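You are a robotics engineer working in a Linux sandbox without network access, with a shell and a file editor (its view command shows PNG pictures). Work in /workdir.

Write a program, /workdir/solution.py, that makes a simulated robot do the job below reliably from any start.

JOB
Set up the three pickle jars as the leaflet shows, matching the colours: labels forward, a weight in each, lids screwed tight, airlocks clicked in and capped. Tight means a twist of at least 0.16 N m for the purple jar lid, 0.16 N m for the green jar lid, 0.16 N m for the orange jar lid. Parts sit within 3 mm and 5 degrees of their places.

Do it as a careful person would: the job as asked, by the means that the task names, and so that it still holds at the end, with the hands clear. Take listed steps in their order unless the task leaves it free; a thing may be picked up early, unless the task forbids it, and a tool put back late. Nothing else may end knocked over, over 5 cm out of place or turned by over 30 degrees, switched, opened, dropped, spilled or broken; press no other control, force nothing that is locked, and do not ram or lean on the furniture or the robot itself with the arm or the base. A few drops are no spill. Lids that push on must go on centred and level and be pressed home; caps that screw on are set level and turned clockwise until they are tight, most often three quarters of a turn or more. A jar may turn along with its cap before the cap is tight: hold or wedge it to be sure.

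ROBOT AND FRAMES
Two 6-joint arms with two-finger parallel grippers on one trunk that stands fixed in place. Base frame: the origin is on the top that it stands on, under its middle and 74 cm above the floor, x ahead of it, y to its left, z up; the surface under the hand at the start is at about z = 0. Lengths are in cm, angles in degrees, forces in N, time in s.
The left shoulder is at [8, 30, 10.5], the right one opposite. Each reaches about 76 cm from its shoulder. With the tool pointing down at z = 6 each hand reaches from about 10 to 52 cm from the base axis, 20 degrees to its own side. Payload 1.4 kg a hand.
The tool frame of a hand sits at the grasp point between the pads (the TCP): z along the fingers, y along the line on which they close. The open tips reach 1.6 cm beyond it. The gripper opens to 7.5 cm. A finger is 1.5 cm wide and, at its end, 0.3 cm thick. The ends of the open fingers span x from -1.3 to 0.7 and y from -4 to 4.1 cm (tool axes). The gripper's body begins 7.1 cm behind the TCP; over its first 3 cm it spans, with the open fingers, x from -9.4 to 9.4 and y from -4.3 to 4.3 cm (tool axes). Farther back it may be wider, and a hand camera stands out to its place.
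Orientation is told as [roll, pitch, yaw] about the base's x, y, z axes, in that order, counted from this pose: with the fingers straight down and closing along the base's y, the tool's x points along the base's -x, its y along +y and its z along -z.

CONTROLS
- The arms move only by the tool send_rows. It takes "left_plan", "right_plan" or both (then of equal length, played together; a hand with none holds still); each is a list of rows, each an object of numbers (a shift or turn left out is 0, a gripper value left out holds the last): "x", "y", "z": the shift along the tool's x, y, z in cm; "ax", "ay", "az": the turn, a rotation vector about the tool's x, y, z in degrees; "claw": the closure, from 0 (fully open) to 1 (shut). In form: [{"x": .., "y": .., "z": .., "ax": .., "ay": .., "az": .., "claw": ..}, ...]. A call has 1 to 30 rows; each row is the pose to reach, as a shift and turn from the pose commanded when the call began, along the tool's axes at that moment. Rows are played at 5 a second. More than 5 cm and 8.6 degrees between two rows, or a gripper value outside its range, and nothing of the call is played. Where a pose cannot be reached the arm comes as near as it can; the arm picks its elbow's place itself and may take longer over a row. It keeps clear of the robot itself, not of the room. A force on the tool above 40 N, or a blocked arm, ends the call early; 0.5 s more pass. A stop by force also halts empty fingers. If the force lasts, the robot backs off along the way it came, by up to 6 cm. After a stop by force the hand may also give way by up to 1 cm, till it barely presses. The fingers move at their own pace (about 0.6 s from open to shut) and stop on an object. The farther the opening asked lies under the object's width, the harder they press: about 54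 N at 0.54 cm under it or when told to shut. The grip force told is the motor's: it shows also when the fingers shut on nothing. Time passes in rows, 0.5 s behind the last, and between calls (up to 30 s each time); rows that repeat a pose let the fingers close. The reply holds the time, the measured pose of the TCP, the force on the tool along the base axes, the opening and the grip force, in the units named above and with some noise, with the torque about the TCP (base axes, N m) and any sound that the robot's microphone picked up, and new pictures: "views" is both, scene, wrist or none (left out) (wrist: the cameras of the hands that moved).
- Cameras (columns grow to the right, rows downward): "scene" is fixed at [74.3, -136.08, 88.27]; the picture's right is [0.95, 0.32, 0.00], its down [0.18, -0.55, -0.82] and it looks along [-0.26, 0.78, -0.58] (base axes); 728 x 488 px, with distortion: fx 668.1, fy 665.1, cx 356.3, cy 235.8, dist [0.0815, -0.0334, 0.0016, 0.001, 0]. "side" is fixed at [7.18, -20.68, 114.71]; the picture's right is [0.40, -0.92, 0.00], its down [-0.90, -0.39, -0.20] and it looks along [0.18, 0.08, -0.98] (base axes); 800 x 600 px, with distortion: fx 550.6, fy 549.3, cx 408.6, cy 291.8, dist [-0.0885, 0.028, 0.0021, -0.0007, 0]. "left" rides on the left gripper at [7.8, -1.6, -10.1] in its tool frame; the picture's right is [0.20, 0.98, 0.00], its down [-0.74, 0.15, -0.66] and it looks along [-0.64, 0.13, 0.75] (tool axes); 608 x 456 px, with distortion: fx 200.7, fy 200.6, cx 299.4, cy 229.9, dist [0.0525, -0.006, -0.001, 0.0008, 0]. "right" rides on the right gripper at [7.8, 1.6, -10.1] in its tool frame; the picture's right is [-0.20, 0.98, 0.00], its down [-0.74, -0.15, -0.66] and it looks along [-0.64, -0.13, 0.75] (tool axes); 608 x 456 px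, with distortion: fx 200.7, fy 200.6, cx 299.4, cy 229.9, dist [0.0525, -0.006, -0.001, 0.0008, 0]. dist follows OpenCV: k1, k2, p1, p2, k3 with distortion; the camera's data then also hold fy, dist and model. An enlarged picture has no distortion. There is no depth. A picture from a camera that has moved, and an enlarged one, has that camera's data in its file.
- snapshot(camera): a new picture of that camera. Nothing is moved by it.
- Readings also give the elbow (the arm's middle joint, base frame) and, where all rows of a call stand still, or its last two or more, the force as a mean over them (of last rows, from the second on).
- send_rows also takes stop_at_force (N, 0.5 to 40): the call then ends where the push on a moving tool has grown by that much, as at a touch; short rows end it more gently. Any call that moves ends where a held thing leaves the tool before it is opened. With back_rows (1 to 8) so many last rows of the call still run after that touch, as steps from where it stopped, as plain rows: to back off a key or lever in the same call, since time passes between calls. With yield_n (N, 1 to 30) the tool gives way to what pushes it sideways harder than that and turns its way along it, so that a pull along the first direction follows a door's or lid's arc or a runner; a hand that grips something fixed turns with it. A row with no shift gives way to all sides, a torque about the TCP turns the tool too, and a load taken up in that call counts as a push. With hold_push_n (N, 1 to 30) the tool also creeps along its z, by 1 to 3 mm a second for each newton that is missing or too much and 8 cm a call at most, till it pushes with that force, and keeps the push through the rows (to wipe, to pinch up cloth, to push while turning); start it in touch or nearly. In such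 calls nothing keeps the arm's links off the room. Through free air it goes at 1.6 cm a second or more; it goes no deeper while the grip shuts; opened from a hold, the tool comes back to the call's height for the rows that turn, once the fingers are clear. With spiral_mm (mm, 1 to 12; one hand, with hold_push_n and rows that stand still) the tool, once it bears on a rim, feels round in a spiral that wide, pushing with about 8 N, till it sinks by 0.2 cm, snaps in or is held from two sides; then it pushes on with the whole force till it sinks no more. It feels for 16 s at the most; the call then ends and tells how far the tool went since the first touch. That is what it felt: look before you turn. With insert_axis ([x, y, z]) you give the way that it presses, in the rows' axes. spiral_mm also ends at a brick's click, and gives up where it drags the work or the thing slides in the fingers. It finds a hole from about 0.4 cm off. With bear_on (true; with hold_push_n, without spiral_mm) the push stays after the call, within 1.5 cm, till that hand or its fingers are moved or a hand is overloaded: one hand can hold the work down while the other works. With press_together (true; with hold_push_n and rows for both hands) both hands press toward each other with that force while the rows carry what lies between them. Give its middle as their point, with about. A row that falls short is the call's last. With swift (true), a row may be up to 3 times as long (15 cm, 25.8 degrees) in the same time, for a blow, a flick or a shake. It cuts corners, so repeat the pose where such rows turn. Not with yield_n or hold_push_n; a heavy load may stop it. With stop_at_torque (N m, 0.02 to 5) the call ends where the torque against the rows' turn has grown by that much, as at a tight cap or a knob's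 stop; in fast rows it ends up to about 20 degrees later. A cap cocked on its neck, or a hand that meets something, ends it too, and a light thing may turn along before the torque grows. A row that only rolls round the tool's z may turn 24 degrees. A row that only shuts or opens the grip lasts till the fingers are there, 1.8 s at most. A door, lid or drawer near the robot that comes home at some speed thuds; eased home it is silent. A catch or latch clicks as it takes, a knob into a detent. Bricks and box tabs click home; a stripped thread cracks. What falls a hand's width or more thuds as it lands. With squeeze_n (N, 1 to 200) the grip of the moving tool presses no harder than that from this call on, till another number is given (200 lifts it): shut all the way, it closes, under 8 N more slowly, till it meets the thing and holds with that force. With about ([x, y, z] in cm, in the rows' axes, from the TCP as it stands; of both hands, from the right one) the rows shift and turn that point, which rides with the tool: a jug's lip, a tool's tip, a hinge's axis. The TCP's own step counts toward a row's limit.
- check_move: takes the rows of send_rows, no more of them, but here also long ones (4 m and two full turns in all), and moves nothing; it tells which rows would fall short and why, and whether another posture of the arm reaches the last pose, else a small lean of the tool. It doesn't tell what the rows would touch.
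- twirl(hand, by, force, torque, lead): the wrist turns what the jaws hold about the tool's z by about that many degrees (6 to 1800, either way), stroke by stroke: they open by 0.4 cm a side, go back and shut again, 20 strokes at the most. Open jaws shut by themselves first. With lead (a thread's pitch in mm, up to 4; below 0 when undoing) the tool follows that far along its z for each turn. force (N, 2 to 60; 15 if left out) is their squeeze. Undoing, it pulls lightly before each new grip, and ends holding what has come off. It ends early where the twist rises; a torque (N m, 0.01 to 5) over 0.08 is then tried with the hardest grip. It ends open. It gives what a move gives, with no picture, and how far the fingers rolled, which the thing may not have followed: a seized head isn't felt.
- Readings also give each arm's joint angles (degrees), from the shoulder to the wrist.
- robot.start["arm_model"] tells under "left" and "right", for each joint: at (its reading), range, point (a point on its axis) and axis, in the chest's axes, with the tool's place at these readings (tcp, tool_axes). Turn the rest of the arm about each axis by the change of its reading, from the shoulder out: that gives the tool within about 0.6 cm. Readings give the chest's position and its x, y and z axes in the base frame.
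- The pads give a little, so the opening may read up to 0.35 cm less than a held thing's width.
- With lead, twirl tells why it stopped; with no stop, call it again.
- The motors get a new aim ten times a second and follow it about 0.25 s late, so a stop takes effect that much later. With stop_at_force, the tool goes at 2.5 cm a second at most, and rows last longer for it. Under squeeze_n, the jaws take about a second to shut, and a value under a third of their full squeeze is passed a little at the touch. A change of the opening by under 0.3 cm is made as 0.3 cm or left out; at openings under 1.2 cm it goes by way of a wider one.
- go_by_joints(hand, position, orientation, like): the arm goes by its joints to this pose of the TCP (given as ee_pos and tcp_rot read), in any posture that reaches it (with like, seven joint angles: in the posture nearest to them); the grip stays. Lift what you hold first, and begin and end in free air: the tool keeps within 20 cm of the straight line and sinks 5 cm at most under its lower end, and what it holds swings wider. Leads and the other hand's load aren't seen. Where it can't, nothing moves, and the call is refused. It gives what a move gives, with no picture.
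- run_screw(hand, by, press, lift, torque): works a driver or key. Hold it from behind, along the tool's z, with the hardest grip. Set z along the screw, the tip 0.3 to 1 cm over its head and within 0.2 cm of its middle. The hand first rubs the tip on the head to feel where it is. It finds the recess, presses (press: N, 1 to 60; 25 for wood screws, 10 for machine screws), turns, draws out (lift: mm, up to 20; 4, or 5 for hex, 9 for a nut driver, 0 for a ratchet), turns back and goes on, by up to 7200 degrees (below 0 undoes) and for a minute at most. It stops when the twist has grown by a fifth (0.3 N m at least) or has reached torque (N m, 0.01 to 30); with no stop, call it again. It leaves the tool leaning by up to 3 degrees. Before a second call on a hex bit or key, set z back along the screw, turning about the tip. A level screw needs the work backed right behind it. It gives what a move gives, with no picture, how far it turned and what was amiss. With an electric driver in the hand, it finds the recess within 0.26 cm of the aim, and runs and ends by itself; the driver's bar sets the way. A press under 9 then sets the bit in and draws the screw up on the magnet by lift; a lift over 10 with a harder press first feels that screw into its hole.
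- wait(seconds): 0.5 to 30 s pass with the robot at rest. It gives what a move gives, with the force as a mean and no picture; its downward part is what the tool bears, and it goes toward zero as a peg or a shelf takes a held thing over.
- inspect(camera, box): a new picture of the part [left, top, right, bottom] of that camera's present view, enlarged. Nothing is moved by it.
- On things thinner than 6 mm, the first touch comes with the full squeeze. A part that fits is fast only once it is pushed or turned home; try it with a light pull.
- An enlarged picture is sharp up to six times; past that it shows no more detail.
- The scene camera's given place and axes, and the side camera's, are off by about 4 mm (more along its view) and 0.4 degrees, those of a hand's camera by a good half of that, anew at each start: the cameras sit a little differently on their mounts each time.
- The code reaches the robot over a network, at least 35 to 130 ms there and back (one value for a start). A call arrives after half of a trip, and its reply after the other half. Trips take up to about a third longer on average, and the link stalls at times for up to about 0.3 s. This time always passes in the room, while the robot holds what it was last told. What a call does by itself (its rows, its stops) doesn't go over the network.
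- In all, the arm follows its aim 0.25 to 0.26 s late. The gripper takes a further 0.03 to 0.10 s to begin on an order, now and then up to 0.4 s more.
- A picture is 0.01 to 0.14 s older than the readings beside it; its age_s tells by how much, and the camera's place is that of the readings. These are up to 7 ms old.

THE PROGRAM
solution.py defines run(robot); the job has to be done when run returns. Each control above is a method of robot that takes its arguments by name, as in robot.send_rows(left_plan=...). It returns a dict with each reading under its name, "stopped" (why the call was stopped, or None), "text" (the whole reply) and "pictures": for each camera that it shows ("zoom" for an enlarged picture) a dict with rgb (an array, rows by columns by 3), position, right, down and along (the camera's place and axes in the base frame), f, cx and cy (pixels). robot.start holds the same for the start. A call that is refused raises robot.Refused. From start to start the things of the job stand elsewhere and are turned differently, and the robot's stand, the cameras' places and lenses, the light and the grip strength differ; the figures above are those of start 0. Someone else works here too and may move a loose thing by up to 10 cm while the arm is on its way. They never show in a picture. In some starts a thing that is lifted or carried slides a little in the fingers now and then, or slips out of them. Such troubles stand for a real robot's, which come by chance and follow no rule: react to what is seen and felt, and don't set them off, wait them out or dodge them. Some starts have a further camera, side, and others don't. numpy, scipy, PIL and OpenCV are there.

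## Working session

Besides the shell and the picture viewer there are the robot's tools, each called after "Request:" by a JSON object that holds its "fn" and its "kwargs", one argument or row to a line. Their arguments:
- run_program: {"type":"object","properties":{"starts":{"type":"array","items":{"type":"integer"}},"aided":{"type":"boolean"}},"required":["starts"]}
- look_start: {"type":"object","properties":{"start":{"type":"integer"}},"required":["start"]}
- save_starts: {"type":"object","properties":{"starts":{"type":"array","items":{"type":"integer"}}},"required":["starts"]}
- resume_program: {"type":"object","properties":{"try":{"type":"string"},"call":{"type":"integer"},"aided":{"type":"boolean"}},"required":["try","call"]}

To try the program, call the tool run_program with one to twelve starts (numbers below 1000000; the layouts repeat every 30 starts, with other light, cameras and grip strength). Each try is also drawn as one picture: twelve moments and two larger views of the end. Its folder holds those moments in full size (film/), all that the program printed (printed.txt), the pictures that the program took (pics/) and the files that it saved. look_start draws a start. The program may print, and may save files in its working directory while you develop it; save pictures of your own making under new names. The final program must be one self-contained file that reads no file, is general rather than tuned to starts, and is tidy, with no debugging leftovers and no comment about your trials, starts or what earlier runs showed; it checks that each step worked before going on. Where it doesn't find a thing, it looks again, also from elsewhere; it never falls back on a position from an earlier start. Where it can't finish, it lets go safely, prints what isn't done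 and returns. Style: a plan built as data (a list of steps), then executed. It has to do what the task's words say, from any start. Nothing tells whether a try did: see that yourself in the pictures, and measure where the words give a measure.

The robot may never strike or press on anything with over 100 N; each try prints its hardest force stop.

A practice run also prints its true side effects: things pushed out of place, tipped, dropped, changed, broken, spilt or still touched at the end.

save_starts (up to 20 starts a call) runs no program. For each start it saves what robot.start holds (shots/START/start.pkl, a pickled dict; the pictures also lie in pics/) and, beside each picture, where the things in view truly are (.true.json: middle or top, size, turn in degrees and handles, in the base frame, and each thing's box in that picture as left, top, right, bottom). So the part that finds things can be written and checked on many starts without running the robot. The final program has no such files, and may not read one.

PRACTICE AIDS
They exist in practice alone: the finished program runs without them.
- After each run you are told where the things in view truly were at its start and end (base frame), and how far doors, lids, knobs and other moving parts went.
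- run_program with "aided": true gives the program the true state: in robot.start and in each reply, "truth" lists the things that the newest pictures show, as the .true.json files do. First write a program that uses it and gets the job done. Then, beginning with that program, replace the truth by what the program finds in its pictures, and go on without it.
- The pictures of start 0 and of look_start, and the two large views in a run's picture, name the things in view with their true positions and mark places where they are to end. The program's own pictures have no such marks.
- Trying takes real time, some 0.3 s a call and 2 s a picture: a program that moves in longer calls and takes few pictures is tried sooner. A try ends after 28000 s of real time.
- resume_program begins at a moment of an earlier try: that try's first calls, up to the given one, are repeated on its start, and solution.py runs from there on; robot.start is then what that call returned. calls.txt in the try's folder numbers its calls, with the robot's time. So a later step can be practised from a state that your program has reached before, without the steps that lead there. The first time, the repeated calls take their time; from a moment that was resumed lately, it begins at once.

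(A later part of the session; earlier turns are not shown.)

```bash
cd /workdir && cat src/h_bench.py src/i_finder.py
```

```text
# ---------------------------------------------------------------- the work top: what is where, and getting about

PARKING = 20
# The quality of a fit from which a thing counts as seen where it is expected.
SEEN = {'jar': 0.33, 'weight': 0.5, 'lid': 0.42, 'airlock': 0.3, 'cap': 0.45, 'rack': 0.45, 'stand': 0.55, 'leaflet': 0.6}


def parked(hand, outward):
    """The tool's pose with the arm drawn in and turned so far away from the other."""
    return forward(hand, np.array([outward if hand == 'left' else -outward, -20, 100, 75, 0, 0.0]))


def fence_round(points, margin):
    """Walls at a margin round points of the table."""
    corners = cv2.convexHull(np.float32(points[:, :2]))
    corners = np.pad(cv2.approxPolyDP(corners, 3, True)[:, 0], ((0, 0), (0, 1)))
    return [block(200, 20, 0, 100).at(frame(corner, bearing(onward - corner) * Z) @ frame(-(20 + margin) * Y))
            for corner, onward in zip(corners, np.roll(corners, -1, 0))]


class Bench:
    def __init__(self, robot):
        self.robot = robot
        self.calibration = Calibration({})
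        self.arms = {hand: Arm(robot, hand, self.calibration) for hand in BASES}
        self.things = []
        self.walls = []
        self.unseen = []  # solids that stand in for things not found yet
        self.random = np.random.default_rng(0)

    def find(self, kind, colour=None):
        return [thing for thing in self.things if thing.kind == kind and colour in (None, thing.colour)]

    def besides(self, *things):
        return [other for other in self.things if other not in things]

    def other(self, arm):
        return next(other for other in self.arms.values() if other is not arm)

    def arm_for(self, point):
        """The arm that best takes a look at a point."""
        return min(self.arms.values(), key=lambda arm: norm(point - BASES[arm.hand]) + 25 * (not arm.calibrated))

    def fence_in(self):
        """The room's walls are not measured: the arms stay over the part of the table in use, and before the leaflet's back."""
        middles = np.array([thing.middle for thing in self.things])
        rack, (leaflet,) = self.calibration.rack(), self.find('leaflet')
        rack = rack @ spin(Z, 180 * (to_local(rack, leaflet.middle)[1] < 0))
        known, depth = [middles], to_local(rack, middles)[:, 1].max() + 11
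        for hand, base in BASES.items():
            tools = np.array([read_pose(self.robot.start, hand), parked(hand, PARKING)])
            known += [base + rings((9, 0)), *(place(tool) + rings((5, 0)) for tool in tools)]
            balls = np.vstack([*arm_balls(hand, backward(hand, tools)), *carried(tools, hand_balls(hand, FULLY_OPEN))])
            depth = max(depth, (to_local(rack, balls[:, :3])[:, 1] + balls[:, 3]).max() + 0.5)
        self.walls = [*fence_round(np.vstack(known), 13), block(200, 20, 0, 100).at(rack @ frame((depth + 20) * Y))]

    def solids(self, arm, things=None):
        """All that an arm has to keep clear of: as it is now, or among the given things with the other arm parked."""
        other = self.other(arm)
        tool = other.tool if things is None else parked(other.hand, PARKING)
        balls = np.vstack([arm_balls(other.hand, backward(other.hand, tool)), carried(tool, np.array([(-1, 0, -8, 11.0)])),
                           (*BASES[other.hand], 8.2)])
        return (ROBOT_SOLIDS + self.walls + self.unseen + [drum(radius, -radius, radius).at(frame(middle)) for *middle, radius in balls]
                + solids_of(self.besides(arm.held) if things is None else things))

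    def travel(self, arm, goal):
        way = route(arm, goal, self.solids(arm), self.random)
        if way is None:
            arm.shunned.append(goal)
            raise Trouble(f'the {arm.hand} arm has no clear way')
        stopped = arm.follow(way)
        arm.check_load()
        for tolerance in (0.3, 1.0):
            if not stopped and tolerance < norm(place(arm.tool) - place(goal)) < 3:
                stopped = arm.move(goal)
        if stopped or norm(place(arm.tool) - place(goal)) > 1.5:
            arm.shunned.append(goal)
            raise Trouble(f'the {arm.hand} arm did not get there: {stopped}')

    def rise(self, arm):
        """Lift the tool over all that stands near it."""
        near = [thing.points() for thing in self.besides(arm.held) if thing.kind in PARTS and norm(thing.middle - place(arm.tool)) < 15]
        height = max([9.6] + [points[:, 2].max() for points in near]) + 3 + 5 * (arm.held is not None) - place(arm.tool)[2]
        if height > 0:
            arm.follow(within_limits(arm, line(arm.tool, moved(arm.tool, height * Z))))

    def park(self, arm, outward=PARKING):
        if norm(place(arm.tool) - place(parked(arm.hand, outward))) > 3:
            self.travel(arm, parked(arm.hand, outward))

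    def engage(self, arm):
        """Get an arm ready for work: the other one out of the way, and its own errors known."""
        self.park(self.other(arm))
        if not arm.calibrated:
            self.calibrate(arm)

    def viewpoint(self, arm, point, distance, azimuth, tilt):
        """A tool pose with a clear view of a point, about so far ahead of the fingers and pointing about so."""
        heading = bearing(point - BASES[arm.hand])
        azimuths, tilts, distances = grid(heading + np.arange(-120, 121, 15), np.arange(-10, 71, 10),
                                          distance * np.array([1, 0.7, 1.4, 2])).T
        tools = frame(point) @ facing(azimuths, tilts) @ frame(-distances[:, None] * Z)
        solids = self.solids(arm)
        least = 1.5 if arm.calibrated else 3.5
        cost = hardship(arm, tools, arm.opening, solids, least=least, easy=least + 1.5)
        cost += np.abs(wrapped(azimuths - azimuth)) / 25 + np.abs(tilts - tilt) / 15 + 2 * np.abs(np.log(distances / distance))
        able = np.flatnonzero(np.isfinite(cost))
        if not len(able):
            raise Trouble(f'the {arm.hand} arm cannot get a view of it')
        eyes = place(tools[able] @ self.calibration.mounts[arm.hand])
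        rays = point + np.linspace(0.05, 1, 20)[:, None] * (eyes[:, None] - point)
        others = [solid for solid in solids if solid.distance(point) > 1.0]
        cost[able] += 5 * ramp(clearance(np.pad(rays, ((0, 0), (0, 0), (0, 1))), others), 2, 0)
        return tools[cost.argmin()]

    def face(self, arm, point, distance, azimuth=None, tilt=30):
        """Bring an arm's camera to a view of a point, by default from the side of the arm's base."""
        azimuth = bearing(point - BASES[arm.hand]) if azimuth is None else azimuth
        self.travel(arm, self.viewpoint(arm, point, distance, azimuth, tilt))

    def screens(self, thing):
        """All that may hide a thing."""
        screens = [rings((4.5, 0), (4.5, 6))] + [screen for arm in self.arms.values() for screen in arm.screens()]
        for arm in self.arms.values():
            if arm.held:
                arm.held.pose = arm.load
        for other in self.besides(thing):
            below = thing.pocket and other.pocket == thing.pocket and other.shape.seat < thing.shape.seat
            if not below and (other.kind not in ('rack', 'stand') or thing.kind == 'stand'):
                points = other.points()
                if other.kind == 'leaflet':
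                    points = points[points[:, 2] > 4]
                screens.append(np.maximum(points, [-np.inf, -np.inf, RACK_TOP]) if other.pocket else points)
        return screens

    def view(self, eye, thing, points=None):
        """A view of a thing from an arm or a fixed camera; if points are given, enlarged to their part of the picture."""
        view = eye.look(points)
        view.screens = self.screens(thing)
        return view

    def sight_rack(self, arm):
        """The rack's pose as the arm has to aim at it from here, or None; each sighting improves the calibration."""
        rack, = self.find('rack')
        view = self.view(arm, rack)
        local = self.calibration.learn(arm.hand, arm.reading, view, rack)
        rack.pose = self.calibration.rack()
        return local

    def calibrate(self, arm):
        """Look at the rack with the wrist in many postures."""
        rack, = self.find('rack')
        sightings = 0
        for along, distance, azimuth, tilt in ((0, 20, 0, 35), (0, 16, -60, 25), (-6, 12, -90, 45), (6, 12, -20, 55),
                                               (-5, 12, 0, 10), (6, 12, 50, 45), (0, 16, 90, 25), (0, 14, 20, 20)):
            point = place(rack.pose @ frame([along, 0, 2]))
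            self.face(arm, point, distance, bearing(point - BASES[arm.hand]) + azimuth, tilt)
            sightings += self.sight_rack(arm) is not None
        if sightings < 4:
            raise Trouble(f'the {arm.hand} hand camera does not make out the rack')
        arm.calibrated = True

    def measure(self, eye, thing, doubt=1.0):
        """Measure a thing that lies within a few times doubt of where it was. Returns its pose as it is seen, or None."""
        middle, points = thing.middle, thing.points()
        view = self.view(eye, thing, points + 1.5 * doubt * np.sign(points - middle))
        turns = doubt * np.linspace(-36, 36, 7) if thing.shape.period > 1 or lean(thing.pose) > 30 else np.zeros(1)
        poses = spread(turned(thing.pose, np.outer(turns, Z), middle), grid(*2 * [doubt * np.linspace(-2.5, 2.5, 15)], (0,)))
        found = best_of([fit_resting(view, thing, thing.pose, doubt), locate(view, thing, poses, 3, 0.8 * doubt)])
        if found.quality < SEEN[thing.kind] or found.in_sight < 0.25:
            return None
        if thing.kind == 'jar':
            note_labels(view, thing, found)
        if not thing.pocket:
            thing.pose = found.pose
            thing.pose = moved(found.pose, (middle - thing.middle) * Z)
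        return found.pose

    def measure_held(self, arm):
        """Measure how the held part sits in the fingers. True if it is seen there."""
        arm.check_load()
        thing = arm.held
        thing.pose = arm.load
        if thing.kind not in PARTS:
            return False
        view = arm.look(thing.points() + np.sign(thing.points() - thing.middle))
        view.screens = arm.screens()[:4]
        found = fit_held(view, thing, arm.tool, arm.hold, arm.first_hold)
        if found.quality < SEEN[thing.kind]:
            return False
        hold = np.linalg.inv(arm.tool) @ found.pose
        if thing.kind == 'jar':
            note_labels(view, thing, found)
            if max(found.by_piece[-4:]) < 0.5 and (found.quality < 0.55 or slide(arm.hold, hold)[0] < 0.8):
                return False
        thing.pose, arm.hold = found.pose, hold
        return True




# ---------------------------------------------------------------- finding the things

# A weight may pass for a cap, but no cap for a weight; so the weight is tried first.
WANTED = [(kind, colour) for kind in ('lid', 'airlock', 'jar') for colour in COLOURS] + 3 * [('weight', None), ('cap', None)]
# The pieces that tell a part from others of its colour, and how well one of them and the whole have to fit.
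TELLING = {'jar': ([0], 0.33), 'weight': ([1], 0.42), 'lid': ([2, 3], 0.45), 'airlock': ([2], 0.42), 'cap': ([1, 2], 0.48)}


def table_spots(step):
    """Spots of the table's plane about as far out as the arms reach."""
    spots = grid(np.arange(-4, 95, step), np.arange(-115, 115, step), (0,))
    return spots[np.min([norm(spots - base) for base in BASES.values()], 0) < 88]


def spots_round(middle, reach, step):
    return middle * [1, 1, 0] + grid(*2 * [np.arange(-reach, reach + 0.01, step)], (0,))


class Finder(Bench):
    def __init__(self, robot):
        super().__init__(robot)
        self.cameras = [FixedCamera(robot, name) for name in ('side', 'scene') if name in robot.start['pictures']]
        self.pockets = {}  # each colour's x along the rack
        self.homes = []  # the stand as it was first seen, if it has been
        self.lost = []  # things as they were last thought to be, before they were dropped or found to be gone

    def missing(self):
        return list(collections.Counter(WANTED) - collections.Counter((thing.kind, thing.colour) for thing in self.things))

    def seat(self, kind, colour):
        return self.calibration.rack() @ frame([self.pockets[colour], 0, SHAPES[kind].seat])

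    def fitted(self, kind, colour):
        return next((thing for thing in self.find(kind) if thing.pocket == colour), None)

    def on_table(self, kind, spots, tilts=None):
        """The poses in which a thing may lie at those of the spots that are free."""
        taken = ROBOT_SOLIDS + solids_of(self.things)
        return spread(stances(kind, tilts), spots[clearance(as_balls(spots[:, None] + Z), taken, 2.0) > 0.8])

    def places(self, kind):
        """The poses among which a thing is sought."""
        spots, rack = table_spots({'rack': 2, 'leaflet': 3, 'stand': 1.5}.get(kind, 0.8)), place(self.calibration.rack())
        if kind == 'rack':
            return spread(stances(kind), spots[(spots[:, 0] > 10) & (norm(spots) < 80)])
        poses = self.on_table(kind, spots[norm(spots - rack) < 70])
        if kind == 'leaflet':
            return poses[(norm(place(poses) - rack) > 20) & ((unit(place(poses) - rack) * poses[:, :3, 1]).sum(1) > 0.75)]
        return poses

    def seek_large(self, kind, eyes):
        """Find the rack, the leaflet or the stand. True if it is known now."""
        if self.find(kind):
            return True
        thing = Thing(kind, None, np.eye(4))
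        fits = [locate(self.view(eye, thing), thing, self.places(kind), 8, 5 if kind == 'leaflet' else 3) for eye in eyes]
        found = best_of(found for found in fits if found and found.quality > SEEN[kind] + 0.1 and found.in_sight > 0.45)
        if not found:
            return False
        thing.pose = found.pose
        self.things.append(thing)
        if kind == 'rack':
            self.calibration.state[-3:] = *place(thing.pose)[:2], bearing(thing.pose[:3, 0])
        elif kind == 'stand':
            self.homes = self.homes or [Thing(kind, None, thing.pose)]
            thing.pose = swung(thing.pose, 180 * (thing.pose[:3, 0] @ self.homes[0].pose[:3, 0] < 0))
        return True

    def identify(self, eye, colour, spot):
        """Enlarge a spot. Returns the part of this colour (None: white) that it shows most likely, and the merit of that."""
        view = self.view(eye, Thing('cap', None, frame(spot)), spot + grid((-4.5, 4.5), (-4.5, 4.5), (0, 9 if colour else 2)))
        choices = [(None, -1)]
        for kind in dict.fromkeys(kind for kind, wanted in WANTED if wanted == colour):
            may_be_upset = any(old.kind == kind for old in self.lost)
            for tilt in SHAPES[kind].tilts[:None if may_be_upset else 1]:
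                thing = Thing(kind, colour, frame(spot))
                found = self.locate_near(view, thing, spot, tilt)
                if found and found.in_sight > 0.45:
                    thing.pose = moved(found.pose, max(0, -thing.points(found.pose)[:, 2].min()) * Z)
                    if kind == 'jar':
                        note_labels(view, thing, found)
                    choices.append((thing, self.merit(thing, found)))
            if max(merit for _, merit in choices) > 0.05:
                break
        return max(choices, key=lambda choice: choice[1])

    def merit(self, thing, found):
        """How convincing a fit of a part is: above 0 if it will do."""
        pieces, least = TELLING[thing.kind]
        merit = (found.quality + np.take(found.by_piece, pieces).max()) / 2 - least - 0.04 * thing.upset
        let_downs = sum(old.kind == thing.kind and norm(old.middle - thing.middle) < 2 and old.upset == thing.upset for old in self.lost)
        return min(merit, merit * ramp(found.in_sight, 0.4, 0.75)) - 0.06 * let_downs

    def pocket_spots(self):
        """The middles of the pockets that are thought to be empty."""
        spots = apply(self.calibration.rack(), np.outer(POCKETS, X))
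        return [spot for spot in spots if all(norm((thing.middle - spot)[:2]) > 2.5 for thing in self.things if thing.kind in PARTS)]

    def locate_near(self, view, thing, spot, tilt):
        """The best fit of a part that rests near a spot, on the table or in the pocket there; or None."""
        count = 3 if thing.kind in ROUND and tilt % 180 == 0 else 6
        pocket = next((pocket for pocket in self.pocket_spots() if norm(pocket - spot) < 2.5), None)
        if pocket is None:
            return locate(view, thing, self.on_table(thing.kind, spots_round(spot, 4, 0.4), [tilt]), count, 1.0)
        poses = stances(thing.kind, (0, 25, 50, 180) if thing.kind == 'airlock' else [tilt])
        poses = spread(poses, spots_round(pocket, 0.5 if thing.kind == 'jar' else 2.5, 0.5) + POCKET_FLOOR * Z)
        on_tip = frame(spots_round(pocket, 1.3, 1.3) + POCKET_FLOOR * Z) if thing.kind == 'airlock' else ()
        return best_of([locate(view, thing, poses, count, 1.0), *(fit_resting(view, thing, pose, 0.6) for pose in on_tip)])

    def candidates(self, eye):
        """Give the parts, with their merits, that this eye sees where one of the missing ones may be."""
        tried = []
        for kind, colour in self.missing():
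            if (kind, colour) not in self.missing():
                continue
            sought = Thing(kind, colour, np.eye(4))
            view = self.view(eye, sought)
            if colour is None:
                view.screens += [thing.points() for thing in self.find('rack') + self.find('stand')]
            poses = likely_poses(view, sought, self.places(kind), 3 if colour else 8, 5)
            pockets = [spot for spot in self.pocket_spots() if view.shows(view.pixel(spot)) and eye in self.cameras]
            for spot in [place(pose @ frame(sought.shape.middle * Z)) * [1, 1, 0] for pose in poses] + pockets:
                if (kind, colour) in self.missing() and not any(old == colour and norm(at - spot) < 2.5 for old, at in tried):
                    tried.append((colour, spot))
                    yield self.identify(eye, colour, spot)

    def is_new(self, thing):
        """Whether a part is one of the missing ones, and at a free place."""
        others = solids_of(self.besides(*self.find('rack')))
        return (thing.kind, thing.colour) in self.missing() and clearance(as_balls(thing.middle), others) > 0.5

    def seek_parts(self, eyes, checked):
        """Find those of the missing parts that these eyes see; go closer to doubtful ones, and note the spots checked."""
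        doubtful = []
        for eye in eyes:
            for thing, merit in self.candidates(eye):
                if merit > 0.12 and self.is_new(thing):
                    self.things.append(thing)
                elif merit > -0.1:
                    doubtful.append((thing, merit))
        for thing, merit in sorted(doubtful, key=lambda choice: -choice[1]):
            spot = thing.middle * [1, 1, 0]
            looks = sum(norm(spot - old) < 2.5 for old in checked)
            if self.is_new(thing) and looks < (3 if merit > -0.03 else 1):
                checked.append(spot)
                self.allow_for_missing()
                with contextlib.suppress(Trouble):
                    arm = self.arm_for(spot)
                    self.engage(arm)
                    self.face(arm, thing.middle, 14, bearing(spot - BASES[arm.hand]) + (0, 70, -70)[looks], 15)
                    thing, merit = self.identify(arm, thing.colour, spot)
                if merit > 0 and self.is_new(thing):
                    self.things.append(thing)

    def allow_for_missing(self):
        """Keep the arms above the parts that may be anywhere."""
        height = max(({'jar': 9.6, 'airlock': 7.6}.get(kind, 2.5) for kind, _ in self.missing()), default=0)
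        self.unseen = [block(200, 200, 0, height)] if height else []

    def eyes(self):
        return self.cameras + [arm for arm in self.arms.values() if arm.calibrated]

    def poses_to_search_from(self):
        """Move the arms to one pose after another, and give the eyes that have a new view each time."""
        yield self.eyes()
        for hand, outward in itertools.product(('right', 'left'), (-15, -45, PARKING)):
            with contextlib.suppress(Trouble):
                self.rise(self.arms[hand])
                self.park(self.arms[hand], outward)
                yield self.eyes()
        for arm in (self.arms['right'], self.arms['left']):
            for distance, heading in itertools.product((45, 22, 65), range(-60, 91, 30)):
                spot = BASES[arm.hand] * [1, 1, 0] + distance * spin(Z, heading if arm.hand == 'right' else -heading)[:3, 0]
                if clearance(as_balls(spot + Z), self.walls + solids_of(self.find('leaflet'))) > 3:
                    with contextlib.suppress(Trouble):
                        self.engage(arm)
                        self.face(arm, spot, 22, tilt=10)
                        yield [arm]

    def search(self):
        """Look from ever new places until no part is missing."""
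        checked = []
        for eyes in self.poses_to_search_from():
            self.seek_large('stand', eyes)
            self.seek_parts(eyes, checked)
            self.allow_for_missing()
            if not self.missing():
                return self.fence_in()
        self.unseen = []
        raise NotFound('not found: ' + ', '.join(str(Thing(*wanted, None)) for wanted in self.missing()))

    def forget(self, thing):
        self.things.remove(thing)
        self.lost.append(thing)

    def lose(self, thing):
        self.forget(thing)
        raise Trouble(f'the {thing} is no longer where it was')

    def review(self, *exempt):
        """Check with the fixed cameras that the loose things are where they were."""
        unchecked = [thing for thing in self.besides(*exempt) if thing.loose]
        for camera in self.cameras:
            view = camera.look() if unchecked else None
            for thing in unchecked[:]:
                view.screens = self.screens(thing)
                if view.shows(view.pixel(thing.points())).all() and view.hides(thing.points()).mean() < 0.1:
                    poses = spread(thing.pose[None], spots_round(0 * Z, 0.8, 0.4))
                    if contrasts(view, likeness(view, thing), thing.kind, poses).max() > 0.2:
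                        unchecked.remove(thing)
                    elif all(self.measure(eye, thing) is None for eye in self.cameras):
                        self.lose(thing)

    def read_label(self, jar):
        """Turn a jar's frame so that its label is in front."""
        def sure():
            return np.ptp(np.sort(jar.labels)[-2:]) > 0.6

        for camera in self.cameras:
            if not sure():
                self.measure(camera, jar, 0.5)
        arm = self.arm_for(jar.middle)
        azimuths = bearing(jar.pose[:3, 1]) + 90 * np.arange(4)
        for face in np.argsort(np.abs(wrapped(azimuths - bearing(jar.middle - BASES[arm.hand])))):
            if not sure() and jar.labels[face] > -0.7:
                with contextlib.suppress(Trouble):
                    self.engage(arm)
                    self.face(arm, jar.middle, 10, azimuths[face], 25)
                    self.measure(arm, jar)
        face = np.argmax(jar.labels)
        jar.pose, jar.labels = jar.pose @ FACES[face], np.roll(jar.labels, -face)

    def align(self, camera):
        """Correct a fixed camera's pose, so that it sees the rack where the arm does."""
        rack, = self.find('rack')
        view = self.view(camera, rack, rack.points() + 3 * np.sign(rack.points() - rack.middle))
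        leeway = freedom(rack.pose, place(camera.pose), camera.pose[:3, :3], [0.6, 0.6, 0.7], [0.4] * 3)
        found = fit(view, rack, rack.pose, leeway, search_reaches(3 * view.focal[0] / view.depth(rack.middle)))
        if found.quality > SEEN['rack'] and found.in_sight > 0.3:
            camera.pose = rack.pose @ np.linalg.inv(found.pose) @ camera.pose

    def read_rack(self):
        """Turn the rack's frame so that its labels are in front, and tell the pockets by their colours."""
        rack, = self.find('rack')
        leaflet, = self.find('leaflet')
        labels = np.zeros((2, 3, 3))
        likelier = 180 * ((leaflet.middle - rack.middle) @ rack.pose[:3, 1] < 0)
        for along, side in itertools.product((0, -8, 8), (likelier, likelier + 180)):
            with contextlib.suppress(Trouble):
                arm = self.arm_for(place(rack.pose @ spin(Z, side) @ frame(-40 * Y)))
                self.engage(arm)
                self.face(arm, place(rack.pose @ spin(Z, side) @ frame([along, -4.5, 1])), 12, bearing(rack.pose[:3, 1]) + side)
                seen = self.sight_rack(arm)
                labels += rack_labels(self.view(arm, rack), rack.pose if seen is None else seen)
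            (best, face, order), (second, *_), *_ = sorted(
                ((labels[face, range(3), order].sum(), face, order)
                 for face in range(2) for order in itertools.permutations(range(3))), reverse=True)
            if best > second + 0.2:
                self.calibration.state[-1] += 180 * face
                rack.pose = self.calibration.rack()
                self.pockets = {COLOURS[colour]: x for colour, x in zip(order, POCKETS)}
                return
        raise Trouble("the rack's labels cannot be made out")

    def survey(self):
        """Find the rack and the leaflet, and learn the errors of the right arm and the fixed cameras."""
        self.things, self.unseen = [], [block(200, 200, 0, 9.6)]
        for outward in (None, PARKING, -15, -45):
            for arm in self.arms.values() if outward else ():
                with contextlib.suppress(Trouble):
                    self.park(arm, outward)
            if self.seek_large('rack', self.cameras) and any(
                    self.seek_large('leaflet', eyes) for eyes in (self.cameras, self.arms.values())):
                break
        else:
            raise Trouble('the rack and the leaflet are not both in sight')
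        self.fence_in()
        self.park(self.arms['left'])
        self.calibrate(self.arms['right'])
        self.park(self.arms['right'])
        for camera in self.cameras:
            self.align(camera)
```

```bash
cd /workdir && cat src/j_handling.py; cat src/k_job.py | head -150
```

```text
# ---------------------------------------------------------------- taking things up and bringing them somewhere

SQUEEZE = {'jar': 50, 'weight': 40, 'lid': 40, 'airlock': 40, 'cap': 20, 'stand': 40}
TIPPING = {'jar': 0, 'weight': 48, 'lid': 15, 'cap': 15}  # a lean from which a part safely drops onto its foot


class Handler(Finder):
    def __init__(self, robot):
        super().__init__(robot)
        self.under_way = []  # things for which others are being cleared away

    def among(self, things):
        """For each arm, the solids that it has to keep clear of among these things."""
        return {arm: self.solids(arm, things) for arm in self.arms.values()}

    def rests(self, thing, others, tilt=None):
        """Poses, by spot and yaw, amid the things and so on the table, at the spots where a thing has room."""
        amid = cv2.convexHull(np.float32([other.middle[:2] for other in self.things] + [base[:2] for base in BASES.values()]))
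        spots = np.array([spot for spot in grid(np.arange(8, 70, 4), np.arange(-72, 72, 4))
                          if cv2.pointPolygonTest(amid, tuple(spot), True) > 0])
        poses = resting(thing, spots, np.arange(0, 360, 30.0), tilt)
        room = room_round(thing, poses, ROBOT_SOLIDS + solids_of(others + self.homes))
        return poses[np.argsort(-room.max(1))[:max(12, (room.max(1) > 3.5).sum())]]

    def next_move(self, thing, goals, extras, others):
        """The next move that brings a thing nearer to one of the goals among these other things, or None."""
        return cheapest_move(thing, goals, extras, self.rests(thing, others), self.among(others))

    def bring(self, thing, goals, extras):
        """Take a thing up so that it can go to one of the goals. Returns the move that has begun."""
        for _ in range(30):
            self.review(thing)
            if thing.kind == 'jar' and not thing.upset:
                self.read_label(thing)
            move = self.next_move(thing, goals, extras, self.besides(thing))
            if move is None:
                self.get_at(thing, goals, extras)
            elif self.pick(thing, move):
                if move.final:
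                    return move
                self.put_down(move.arm, move.end[None])
        raise Trouble(f'the {thing} could not be taken up')

    def shift(self, thing, goals, extras=0.0):
        """Put a thing on the table at one of the goals."""
        move = self.bring(thing, goals, np.reshape(extras, (-1, 1)))
        self.put_down(move.arm, move.end[None])

    def approach(self, arm, thing, hover, opening):
        """Go to a pose over a thing and measure it. Returns its pose, or None if it lies otherwise than planned."""
        self.engage(arm)
        arm.set_opening(opening)
        self.travel(arm, hover)
        return self.sight(arm, thing, 1.0)

    def sight(self, arm, thing, doubt):
        """The pose of a thing under the hand, or None if it lies otherwise than was thought."""
        before = thing.pose @ frame(thing.shape.middle * Z)
        seen = self.measure(arm, thing, doubt)
        if seen is None:
            arm.shunned.append(arm.tool)
            self.lose(thing)
        change = between(before, thing.pose @ frame(thing.shape.middle * Z))
        if norm(change[:3]) < 1.0 and norm(change[3:]) < 6:
            return None if thing.labels.argmax() else seen
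        thing.labels = 0.5 * thing.labels
        return None

    def take(self, arm, thing, pose, grasp, squeeze):
        """Come down on a thing that lies at this pose, and shut the fingers on it."""
        arm.settle(moved(pose @ grasp, 0.5 * Z), 0.4)
        arm.settle(pose @ grasp, 0.15)
        arm.grip(thing, squeeze, width_for(thing, grasp))
        arm.held, arm.hold = thing, np.linalg.inv(arm.tool) @ pose
        arm.hold[1, 3] -= place(arm.hold @ grasp @ frame(Z))[1]
        arm.first_hold = arm.hold

    def pick(self, thing, move):
        """Take a thing and lift it. False if that has to be planned anew."""
        arm, rise = move.arm, RISE[thing.kind] * Z
        thing.pose = move.start
        seen = self.approach(arm, thing, moved(move.tools[0], rise), opening_for(thing, move.grasp))
        if seen is None:
            return False
        arm.settle(moved(seen @ move.grasp, rise), 0.2)
        seen = self.sight(arm, thing, 0.5)
        if seen is None:
            return False
        arm.shunned.append(move.tools[0])
        self.take(arm, thing, seen, move.grasp, SQUEEZE[thing.kind])
        arm.shunned.pop()
        arm.withdraw(3 * Z)
        self.measure_held(arm)
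        shift, turn = slide(arm.first_hold, arm.hold)
        if shift > 1.0 or turn > 12:
            self.touch_down(arm, seen)
        return arm.held is not None

    def easiest(self, arm, ends, extras=0.0):
        """Of these poses, the one to which the arm best brings its load as that sits in the fingers."""
        grasp = np.linalg.inv(arm.hold)
        tools, solids, opening = ends @ grasp, self.solids(arm), opening_for(arm.held, grasp)
        costs = extras + hardship(arm, tools, opening, solids, 0.1) + 0.3 * hardship(arm, moved(tools, 3 * Z), opening, solids, 0.1)
        if not np.isfinite(costs.min()):
            raise Askew(f'the {arm.held} sits too askew in the fingers')
        return ends[costs.argmin()]

    def carry(self, arm, ends, height, extras=0.0):
        """Bring the load to a height over the easiest of these poses, which is returned."""
        end = self.easiest(arm, ends, extras)
        self.travel(arm, moved(end @ np.linalg.inv(arm.hold), height * Z))
        self.measure_held(arm)
        return self.easiest(arm, end[None])

    def lower(self, arm, pose, height, tolerance):
        """Bring the load to a height over a pose close by."""
        arm.settle(moved(pose @ np.linalg.inv(arm.hold), height * Z), tolerance)

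    def let_go(self, arm):
        arm.check_load()
        thing = arm.held
        thing.pose, arm.held = arm.load, None
        arm.release(min(FULLY_OPEN, arm.opening + (0.75 if thing.kind == 'weight' else 1.65)))
        arm.withdraw(RISE[thing.kind] * Z)

    def put_down(self, arm, ends, extras=0.0):
        try:
            end = self.carry(arm, ends, 3, extras)
        except Askew:
            arm.hold = arm.first_hold
            end = self.easiest(arm, ends, extras)
            self.travel(arm, moved(end @ np.linalg.inv(arm.hold), 4 * Z))
        self.touch_down(arm, end)

    def touch_down(self, arm, end):
        """Lower the load until it rests on the table at about this pose, and let it go."""
        thing = arm.held
        with contextlib.suppress(Trouble):
            self.lower(arm, end, 0.7, 0.25)
        arm.press(2)
        self.let_go(arm)
        tips = thing.kind in ROUND and 12 < lean(end) < 60
        thing.pose = frame(place(end) * [1, 1, 0]) if tips else end
        self.sight(arm, thing, 1.0)

    def set_aside(self, arm):
        """Put the load down at a free spot close by."""
        thing = arm.held
        rests = self.rests(thing, self.besides(thing)).reshape(-1, 4, 4)
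        room = room_round(thing, rests, self.solids(arm))
        self.put_down(arm, rests, np.where(room < 0.5, np.inf, 3 * ramp(room, 3.5, 0) + 0.03 * norm(place(rests) - place(arm.tool))))

    def set_upright(self):
        """Turn the parts that have fallen over back onto their feet; those on their heads by way of their sides."""
        for thing in self.things * 2:
            if thing.upset:
                tilt = 90 if lean(thing.pose) > 150 else TIPPING[thing.kind]
                rests = self.rests(thing, self.besides(thing), tilt).reshape(-1, 4, 4)
                self.shift(thing, rests, 0.03 * norm(place(rests) - thing.middle))

    def recover(self):
        """After trouble, get both hands empty and clear of things."""
        for arm in self.arms.values():
            arm.take(self.robot.wait(seconds=0.5))
            if arm.has_lost_load:
                self.forget(arm.held)
                arm.held = None
            if arm.gripping and not arm.held:
                arm.set_opening(arm.opening + 1.6)
            self.rise(arm)
            if arm.held:
                self.measure_held(arm)
                self.set_aside(arm)

    def get_at(self, thing, goals, extras):
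        """Drag a thing that cannot be taken up where it lies, or clear away something that is in the way."""
        ends = np.array([thing.middle, place(goals[0])])
        near = sorted((other for other in self.besides(thing, *self.under_way) if other.loose),
                      key=lambda other: min(solid.distance(ends).min() for solid in other.solids()))
        for away in [[]] + [[other] for other in near[:5]] + [near[:count] for count in (2, 3, 5, len(near))]:
            others = self.besides(thing, *away)
            action = away and self.next_move(thing, goals, extras, others) or cheapest_drag(thing, self.among(others))
            if action:
                return self.clear_for(thing, action, away) if away else self.drag(thing, action)
        raise Trouble(f'the {thing} is out of reach')

    def clear_for(self, thing, action, blockers):
        """Set aside the one of the blockers that is most in the way of an action."""
        arm, tools = action.arm, action.tools
        needed = np.concatenate([carried(tools, hand_balls(arm.hand, FULLY_OPEN)), arm_balls(arm.hand, backward(arm.hand, tools))], 1)
        needed = np.vstack([*needed, as_balls(thing.points())])
        blocker = min(blockers, key=lambda other: clearance(needed, other.solids(), 20))
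        rests = self.rests(blocker, self.besides(blocker)).reshape(-1, 4, 4)
        gaps = np.array([clearance(needed, blocker.solids(rest), 6) for rest in rests])
        if blocker.kind == 'stand':
            gaps[rests[:, :3, 0] @ self.homes[0].pose[:3, 0] < 0.2] = 0
        self.under_way.append(thing)
        try:
            self.shift(blocker, rests, np.where(gaps < 2, np.inf, 6 - gaps + 0.03 * norm(place(rests) - blocker.middle)))
        finally:
            self.under_way.pop()

    def drag(self, thing, drag):
        arm = drag.arm
        seen = self.approach(arm, thing, drag.tools[1], 0)
        if seen is None:
            return
        hook = moved(drag.hook, thing.middle * [1, 1, 0] + (place(seen) - place(thing.pose)))
        arm.settle(moved(hook, 0.6 * Z), 0.3)
        arm.press(2)
        arm.move(moved(arm.tool, drag.pull), 0.3, **arm.pushing(2))
        arm.withdraw(4 * Z)
        thing.pose = moved(thing.pose, drag.gain)
        self.sight(arm, thing, 1.5)


# ---------------------------------------------------------------- the job

# How each part is set on its seat: how high over it the hand stops, the push that follows, and how high it then rests.
SETTING = {'jar': (0.5, 3, 0), 'weight': (0.3, 1.5, 0), 'lid': (1.1, 3, 0.8), 'airlock': (0.25, 0, 0.15), 'cap': (0.15, 3, 0)}
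TWIST = 0.3  # N m; well over the 0.16 that count as tight
THREAD = 700  # about how far a lid turns from resting on its thread to tight
ATTEMPTS = 10
BACKED_OFF = frame(-3.5 * Z)
# Where a part is aimed at, from its seat, in one try after another.
GROPING = np.vstack([np.zeros((2, 3)), 0.25 * spin(Z, [0, 180, 60, 240, 120, 300])[:, :3, 0]])


class Job(Handler):
    def entries(self, thing, colour):
        """The poses from which a part goes into its seat."""
        return likenesses(thing, moved(self.seat(thing.kind, colour), (thing.shape.entry + 0.5) * Z))

    def order(self):
        """The pockets, beginning with the one that the others would stand in front of."""
        return sorted(COLOURS, key=lambda colour: -min(norm(place(self.seat('jar', colour)) - base) for base in BASES.values()))

    def in_its_turn(self, thing, colour):
        """The other things as they will stand when a part's turn comes."""
        turns = list(itertools.product(PARTS, self.order()))
        before = turns[:turns.index((thing.kind, colour))]
        return ([Thing(kind, pocket, self.seat(kind, pocket), pocket) for kind, pocket in before]
                + [other for other in self.besides(thing) if (other.kind, other.colour) not in before
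                   and other.kind not in ('stand', *PARTS[:PARTS.index(thing.kind)])] + self.homes)

    def lay_out(self):
        """Fetch the parts that would be hard to reach once the jars stand in the rack."""
        for thing in sorted((thing for thing in self.things if thing.kind in PARTS and thing.loose),
                            key=lambda thing: min(norm(thing.middle - base) for base in BASES.values())):
            colour = thing.colour or self.order()[-1]
            solids = self.among(self.in_its_turn(thing, colour))
            if taking_cost(thing, solids) < 5:
                continue
            rests = self.rests(thing, self.besides(thing))
            parking = {arm: grasp_costs(arm, thing, rests.reshape(-1, 4, 4), solids[arm]) for arm in solids}
            ending = {arm: grasp_costs(arm, thing, self.entries(thing, colour), solids[arm]) + blindness(thing) for arm in solids}
            self.shift(thing, rests.reshape(-1, 4, 4), onward_costs(thing, rests, parking, ending))

    def aim(self, arm, kind, colour):
        """A seat as the arm has to aim at it from here, and how surely: 2 by the lid under it, 1 by the rack, else 0."""
        rack = self.sight_rack(arm)
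        seat = self.seat(kind, colour) if rack is None else rack @ frame([self.pockets[colour], 0, SHAPES[kind].seat])
        if kind in ('airlock', 'cap'):
            lid = self.measure(arm, self.fitted('lid', colour), 0.4)
            if lid is not None and lean(lid) < 3:
                off = place(lid) + (SHAPES[kind].seat - SHAPES['lid'].seat) * Z - place(seat)
                if norm(off) < 0.8:
                    return moved(seat, off), 2
        return seat, int(rack is not None)

    def line_up(self, arm, colour, entry, offset):
        """Bring the load close over its seat, turned like the entry pose. Returns the pose that it is to sink to."""
        thing = arm.held
        turn = bearing(entry[:3, 0]) - bearing(self.seat(thing.kind, colour)[:3, 0])
        aims = []
        for tolerance in (0.15, 0.1):
            aims.insert(0, self.aim(arm, thing.kind, colour))
            seat = moved(swung(max(aims, key=lambda aim: aim[1])[0], turn), offset)
            self.lower(arm, seat, thing.shape.entry + 0.6, tolerance)
            self.measure_held(arm)
        if thing.labels.argmax():
            raise Trouble(f'the label of the {thing} is not in front')
        self.lower(arm, seat, thing.shape.entry + 0.3, 0.07)
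        return seat

    def sink(self, arm, seat):
        """Lower the load into its seat. False if it has come down on the rim."""
        height, push, rest = SETTING[arm.held.kind]
        if arm.held.kind in ROUND:
            arm.squeeze(LIGHT)
        with contextlib.suppress(Trouble):
            self.lower(arm, seat, height, 0.07 if arm.held.kind == 'weight' else 0.2)
            if push:
                arm.press(push)
        arm.check_load()
        return place(arm.load)[2] - place(seat)[2] < (rest + arm.held.shape.entry) / 2

    def put_in(self, kind, colour):
        """Set a part on its seat, unless it is there."""
        if self.fitted(kind, colour):
            return
        parts = [thing for thing in self.find(kind) if thing.loose and thing.colour in (None, colour)]
        thing = min(parts, key=lambda thing: taking_cost(thing, self.among(self.besides(thing))))
        arm = self.bring(thing, self.entries(thing, colour), blindness(thing)).arm
        entry = self.carry(arm, self.entries(thing, colour), 1.5)
        snaps = arm.snaps
        for offset in GROPING:
            seat = self.line_up(arm, colour, entry, offset)
            if self.sink(arm, seat):
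                break
            arm.withdraw(1.5 * Z)
            self.measure_held(arm)
        else:
            raise Trouble(f'the {thing} does not go in')
        self.let_go(arm)
        rest = SETTING[kind][2] * Z
        thing.pose, thing.pocket, thing.clicked = moved(self.seat(kind, colour), rest), colour, arm.snaps > snaps
        if kind == 'weight':
            self.centre(arm, thing, seat)
        self.confirm(arm, thing, moved(seat, rest - offset))

    def off_centre(self, arm, weight):
        """Where a weight is seen, and how far from the axis of its jar; that is zero unless both are made out."""
        jar, points = self.fitted('jar', weight.pocket), weight.points()
        view = self.view(arm, weight, points + 0.75 * np.sign(points - weight.middle))
        disc = best_of(fit_resting(view, weight, moved(weight.pose, shift), 0.25) for shift in GROPING[1:])
        view.screens.append(weight.points(disc.pose))
        shift = place(disc.pose) - place(weight.pose)
        starts = moved(jar.pose, [shift, shift * Z])
        glass = best_of(fit(view, jar, start, freedom(start, place(disc.pose), np.eye(3), [0.25, 0.25, 0.05], [1, 1, 2]))
                        for start in starts)
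        to_disc = place(disc.pose @ frame(0.45 * Z)) - place(view.pose)
        to_axis = place(glass.pose @ frame((weight.shape.seat - jar.shape.seat + 0.45) * Z)) - place(view.pose)
        return place(disc.pose), (to_disc * to_axis[2] / to_disc[2] - to_axis) * (min(disc.quality, glass.quality) > 0.5)

    def centre(self, arm, weight, seat):
        """A weight has play in its jar: take it anew and set it right until it lies in the middle."""
        grasp = np.linalg.inv(arm.hold)
        for _ in range(3):
            seen, off = self.off_centre(arm, weight)
            if not 0.18 < norm(off) < 0.6:
                return
            pose = moved(seat, (seen - place(seat)) * [1, 1, 0])
            arm.settle(moved(pose @ grasp, 1.5 * Z), 0.1)
            self.take(arm, weight, pose, grasp, LIGHT)
            self.sink(arm, moved(pose, -off))
            self.let_go(arm)
            weight.pose = self.seat('weight', weight.pocket)

    def confirm(self, arm, thing, expected):
        """Check that a part that has been let go stands at its place; in doubt, from other sides too."""
        astray = []
        for turn in (None, 0, 50, -50):
            if turn is not None:
                self.face(arm, thing.middle, 8, bearing(thing.middle - BASES[arm.hand]) + turn)
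                expected = thing.pose
            seen = self.measure(arm, thing, 0.5)
            if seen is not None:
                off = place(seen) - place(expected)
                if norm(off[:2]) < 0.45 and abs(off[2]) < 0.6 and lean(seen) < 7:
                    return
                astray.append(seen)
            if len(astray) == 2:
                break
        if not astray:
            self.lose(thing)
```

```bash
cd /workdir && cat src/k_job.py | tail -n +151; cat dev/full.py dev/wrapper_full.py dev/lg.py
```

```text
        thing.pose, thing.pocket = astray[-1], None
        raise Trouble(f'the {thing} does not sit right')

    def reach_over(self, thing, choices, extras, opening):
        """Go over a fitted part with the easiest of some tool poses. Returns the arm, that pose, and where the part is seen."""
        solids, both = self.among(self.besides(thing)), np.stack([choices, choices @ BACKED_OFF], 1)
        costs = {arm: extras + hardship(arm, both, opening, solids[arm]) @ [1, 0.3] + 3 * (not arm.calibrated) for arm in solids}
        arm = min(costs, key=lambda arm: costs[arm].min())
        if not np.isfinite(costs[arm].min()):
            raise Trouble(f'the {thing} is out of reach')
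        tool = choices[costs[arm].argmin()]
        self.engage(arm)
        arm.set_opening(opening)
        self.travel(arm, tool @ BACKED_OFF)
        seen = self.measure(arm, thing, 0.5)
        if seen is None:
            arm.shunned.append(tool)
            self.lose(thing)
        return arm, tool, seen

    def stroke(self, arm, lid, point):
        """The tool poses of the longest clockwise turn about a point on the lid."""
        azimuths = bearing(point - BASES[arm.hand]) + np.arange(60, -61, -5)
        strokes = []
        for tilt in (20, 25, 15, 30, 35, 40, 45):
            tools = frame(point) @ facing(azimuths, tilt) @ frame(-Z)
            easy = hardship(arm, tools, FULLY_OPEN, self.solids(arm, self.besides(lid))) < 3
            strokes += [tools[list(run)] for fine, run in itertools.groupby(range(len(tools)), easy.__getitem__) if fine]
        longest = max(strokes, key=lambda tools: min(len(tools), 19), default=())
        if len(longest) < 5:
            raise Trouble(f'there is no room to turn the {lid}')
        return longest

    def screw_lid(self, colour):
        """Run the lid down with a light grip, then turn it firmly until it resists twice at the start of a stroke."""
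        self.put_in('lid', colour)
        lid = self.fitted('lid', colour)
        azimuths, tilts = grid(AZIMUTHS, (20, 30, 40)).T
        grip = lid.shape.grip_z * Z
        arm, _, seen = self.reach_over(lid, frame(place(lid.pose) + grip) @ facing(azimuths, tilts) @ frame(-Z), tilts / 20, FULLY_OPEN)
        point, first, stops = place(seen) + grip, lid.turned, 0
        tools = self.stroke(arm, lid, point)
        self.travel(arm, within_limits(arm, tools[0] @ BACKED_OFF))
        while stops < 2:
            if lid.turned > first + 2 * THREAD:
                raise Trouble(f'the {lid} does not get tight')
            sunk = SETTING['lid'][2] * (min(lid.turned, THREAD) - min(first, THREAD)) / THREAD
            arm.settle(moved(tools[0], -sunk * Z), 0.15)
            arm.grip(lid, LIGHT)
            if stops or lid.turned > THREAD:
                arm.squeeze(30)
            start = arm.tool
            turns = turned(start, np.outer(-5 * np.arange(1, len(tools)), Z), point)
            stopped = arm.follow(turns, stop_at_torque=TWIST, **arm.pushing(3))
            angle = norm(between(start, arm.tool)[3:])
            lid.turned += angle
            stops = stops + 1 if 'torque' in (stopped or '') and angle < 20 else 0
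            arm.release(7.2)
            if stops < 2:
                arm.follow(np.array([*turns[:int(angle / 5)][::-1], start]))
        arm.withdraw(RISE['lid'] * Z)
        lid.pose = self.seat('lid', colour)
        self.confirm(arm, lid, self.aim(arm, 'lid', colour)[0])

    def click_airlock(self, colour):
        """Set the airlock into its grommet, take it anew from above and press it home."""
        self.put_in('airlock', colour)
        airlock = self.fitted('airlock', colour)
        if airlock.clicked:
            return
        azimuths, tilts = grid(AZIMUTHS, (10, 20, 30, 40)).T
        choices = frame(place(airlock.pose) + 5.6 * Z) @ facing(azimuths, tilts) @ frame(-Z)
        opening = airlock.shape.grip_width + PLAY['airlock']
        arm, tool, seen = self.reach_over(airlock, choices, np.abs(tilts - 15) / 15, opening)
        arm.settle(moved(tool, place(seen @ frame(5.6 * Z)) - place(airlock.pose) - 5.6 * Z), 0.1)
        arm.grip(airlock, LIGHT)
        arm.squeeze(200)
        snaps = arm.snaps
        arm.bear_down(32)
        airlock.clicked = arm.snaps > snaps
        arm.release(opening)
        arm.withdraw(3 * Z)
        if not airlock.clicked:
            raise Trouble(f'the {airlock} has not clicked')
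        airlock.pose = self.seat('airlock', colour)

    def put_stand_back(self):
        """Put the airlock stand back, if it has been set aside or pushed."""
        for stand, home in zip(self.find('stand'), self.homes):
            change = between(home.pose, stand.pose)
            if norm(change[:3]) > 3 or norm(change[3:]) > 18:
                self.shift(stand, home.pose[None])

    def check_stand(self):
        """Look at the airlock stand anew, and put it back if need be."""
        self.clear_hands()
        for stand in self.find('stand'):
            if all(self.measure(camera, stand) is None for camera in self.cameras):
                self.things.remove(stand)
        if self.homes and not any(self.seek_large('stand', eyes) for eyes in self.poses_to_search_from()):
            raise Trouble('the airlock stand is not in sight')
        self.put_stand_back()

    def empty_hands(self):
        """Set down, straight below, whatever is still held."""
        for arm in self.arms.values():
            if arm.held:
                arm.move(moved(arm.tool, -place(arm.tool)[2] * Z), 0.5, stop_at_force=GENTLE)
                self.let_go(arm)

    def clear_hands(self):
        for arm in self.arms.values():
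            self.park(arm)

    def plan(self):
        """The steps of the job, each as what it is to do and a call that does it."""
        per_jar = [('stand the {} jar in its pocket, label forward', functools.partial(self.put_in, 'jar')),
                   ('put a weight in the {} jar', functools.partial(self.put_in, 'weight')),
                   ('screw the {} lid on', self.screw_lid),
                   ('click the {} airlock in', self.click_airlock),
                   ('cap the {} airlock', functools.partial(self.put_in, 'cap'))]
        return [('bring the parts within reach', self.lay_out),
                ('put the airlock stand back', self.put_stand_back),
                *((text.format(colour), functools.partial(action, colour)) for text, action in per_jar for colour in self.order()),
                ('see that the airlock stand is at its place', self.check_stand),
                ('take the hands away', self.clear_hands)]

    def attempt(self, action):
        """Do a step, anew after any trouble. Returns the last trouble if it stays undone."""
        trouble = None
        for _ in range(ATTEMPTS):
            try:
                if trouble:
                    self.recover()
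                if self.arms['right'].calibrated and (trouble or self.missing()):
                    self.search()
                    self.set_upright()
                return action()
            except (Trouble, self.robot.Refused) as error:
                if isinstance(trouble, NotFound) and isinstance(error, NotFound):
                    return error
                trouble = error
        return trouble

    def execute(self, steps):
        """Do the steps in their order. True if all are done."""
        for index, (_, action) in enumerate(steps):
            trouble = self.attempt(action)
            if trouble:
                self.give_up()
                print(f'Stopped, because {trouble}. Not done:', *(text for text, _ in steps[index:]), sep='\n- ')
                return False
        return True

    def give_up(self):
        for action in (self.recover, self.put_stand_back, self.empty_hands, self.clear_hands):
            with contextlib.suppress(Trouble, self.robot.Refused):
                action()


def run(robot):
    job = Job(robot)
    looking = [('find the rack', job.survey), ("read the rack's labels", job.read_rack)]
    if job.execute(looking) and job.execute(job.plan()):
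        print('The three jars are set up.')
    else:
        print('The job is not finished.')
"""Runs the built program with logging; the truth (aided) is used for the log only."""
from harness import *
import jars
from jars import *
def pack(view):
    v=View.__new__(View); v.__dict__.update(view.__dict__)
    v.image=cv2.imencode('.png',np.clip(view.image,0,255).round().astype(np.uint8))[1]; return v
def unpack(v):
    v.image=cv2.imdecode(v.image,1).astype(np.float32); return v
def instrument(P):
    os.makedirs('fits',exist_ok=True); rec=[]; of=jars.fit
    def fit(view,thing,*a,**k):
        f=of(view,thing,*a,**k); rec.append((view,thing,f,a)); return f
    jars.fit=fit
    def note(tag,view,thing,f,start,ok,extra=''):
        t=P.true(thing) if thing.kind in NAMES_KINDS else None
        mid=place(f.pose)+f.pose[:3,2]*{'jar':4.7,'weight':1.225}.get(thing.kind,thing.shape.middle)
        P.say(f'  {tag}',thing,'ok' if ok else 'NO','q %.2f vis %.2f'%(f.quality,f.in_sight),np.array(f.by_piece) if tag=='identify' else '','moved',between(start,f.pose).round(1),'at',mid,'lean %.1f'%lean(f.pose),*(['err',mid-t['centre'],'tilt',t['tilt'],'yaw',t['yaw'],'%.0f'%bearing(f.pose[:3,2 if thing.kind=='airlock' else 0])] if t else []),extra)
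        im=dbg.draw(view,thing,start,k=1,col=(255,0,0)); im=dbg.draw(view,thing,f.pose,im,k=1)
        fn=f'fits/{P.n:04d}_{tag}_{thing.kind}'; Image.fromarray(im).save(fn+'.jpg',quality=85)
        pickle.dump((pack(view),thing,start,f,t),open(fn+'.pkl','wb'))
    def wrap(cls,name,getthing):
        f0=getattr(cls,name)
        def g(s,*a,**k):
            rec.clear(); th=getthing(s,*a); start=None if th is None else (a[0].load if name=='measure_held' else th.pose).copy()
            r=f0(s,*a,**k)
            if name=='identify':
                for kind in PARTS:
                    c=[x for x in rec if x[1].kind==kind]
                    if c:
                        b=best_of(x[2] for x in c); view,thing,_,aa=next(x for x in c if x[2] is b); thing=Thing(kind,thing.colour,b.pose)
                        note(name,view,thing,b,aa[0],r[0] is not None and r[0].kind==kind,'merit %.2f'%r[1])
            elif rec:
                b=best_of(x[2] for x in rec); note(name,rec[0][0],th,b,start,r is not None and r is not False,getattr(a[0],'name',getattr(a[0],'hand',''))+(f' labels {np.round(th.labels,1)}' if th.kind=='jar' else ''))
            return r
        setattr(cls,name,g)
    wrap(Job,'measure',lambda s,eye,th,*a:th); wrap(Job,'measure_held',lambda s,arm:arm.held); wrap(Job,'sight_rack',lambda s,arm:s.find('rack')[0]); wrap(Job,'identify',lambda s,*a:None)
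    trace(P,Job,['survey','search','lay_out','pick','put_down','drag','clear_for','read_rack','check_stand','get_at','put_in','screw_lid','click_airlock','put_stand_back','calibrate','recover','set_upright','set_aside','lose','clear_hands'])
    osk=Job.sink
    def sink(s,arm,seat):
        r=osk(s,arm,seat); P.say('SINK',arm.held,r,place(arm.load)-place(seat)-SETTING[arm.held.kind][2]*Z); return r
    Job.sink=sink
    ooc=Job.off_centre
    def off_centre(s,arm,w):
        r=ooc(s,arm,w); t=P.true(w); j=P.true(s.fitted('jar',w.pocket))
        P.say('OFF',r[1][:2],'true',(np.array(t['centre'])-j['centre'])[:2] if t and j else None); return r
    Job.off_centre=off_centre
    oa=Job.attempt
    def attempt(s,action):
        def act():
            try: return action()
            except (Trouble,P.Refused) as e: P.troubles.append(f'{P.n}: {e}'); raise
        s.step=getattr(s,'step',-3)+1; checkpoint(P,s,f'{s.step:02d}_{P.n}') if s.step>=0 else None
        P.say('cpu %.0f'%time.process_time()); return oa(s,act)
    Job.attempt=attempt; P.troubles=[]
    os_=Job.search
    def search(s):
        os_(s)
        for th in s.things:
            c=[t for t in P.all if NAMES.get(t['name'])==(th.kind,th.colour)]
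            if c and th.kind!='leaflet':
                t=min(c,key=lambda t:norm(np.array(t['centre'])-th.middle)); e=norm((th.middle-t['centre'])[:2])
                if e>1.6: P.say('BAD',th,th.middle,t); P.troubles.append(f'{P.n}: BAD {th} {e:.1f}')
    Job.search=search
NAMES_KINDS=(*PARTS,'stand')
def finish(P):
    print('calls',P.n,'t',P.last_t,'cpu %.0f'%time.process_time(),'MB',__import__('resource').getrusage(0).ru_maxrss//1024,*P.troubles[:14],sep=' | ')
def run(robot,no_side=False):
    if no_side: robot.start['pictures'].pop('side',None)
    P=Proxy(robot); instrument(P); oi=Job.__init__
    def init(s,r): oi(s,r); P.B=s
    Job.__init__=init
    try: jars.run(P)
    except Capped: print('CAPPED')
    finally: finish(P)
def resume(robot,path,upto=None):
    P,B,_=restore(robot,path); instrument(P); k=B.step; B.step-=1
    try: B.execute(B.plan()[k:upto])
    finally: finish(P)
import sys, os; sys.path.insert(0,'/workdir/dev')
import full
def run(robot): full.run(robot, no_side=int(os.getcwd().split('start')[-1]) % 30 in (13, 22, 26, 15, 28))
import sys,re,glob
run,a,b=sys.argv[1],int(sys.argv[2]),int(sys.argv[3]); pat=sys.argv[4] if len(sys.argv)>4 else '.'; w=int(sys.argv[5]) if len(sys.argv)>5 else 170
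for l in open(glob.glob(f'/workdir/runs/{run}*/log.txt')[0] if '_' not in run else f'/workdir/runs/{run}/log.txt'):
    m=re.match(r'\[(\d+)\]',l)
    if not m or not a<=int(m[1])<=b or 'BAD' in l and 'BAD' not in pat or not re.search(pat,l): continue
    l=re.sub(r"'name': |'size': [^]]*], |stops so far.*|'insert_axis': [^]]*],?|send_rows |, 'stop_at_force': 9.0| T \[[^]]*\]| t \d+\.\d|[{}',]",'',l.rstrip())
    l=re.sub(r"right_plan: ",'R',l).replace('left_plan: ','L'); l=re.sub(r'\[ +','[',l); l=re.sub(r' +\]',']',l); l=re.sub(' +',' ',l); l=re.sub(r'(?<=\d)\.(?=[ \]])','',l).replace('-0 ','0 ').replace('-0]','0]').replace('measure_held','held').replace('measure ','m ')
    print(l[:w])
```

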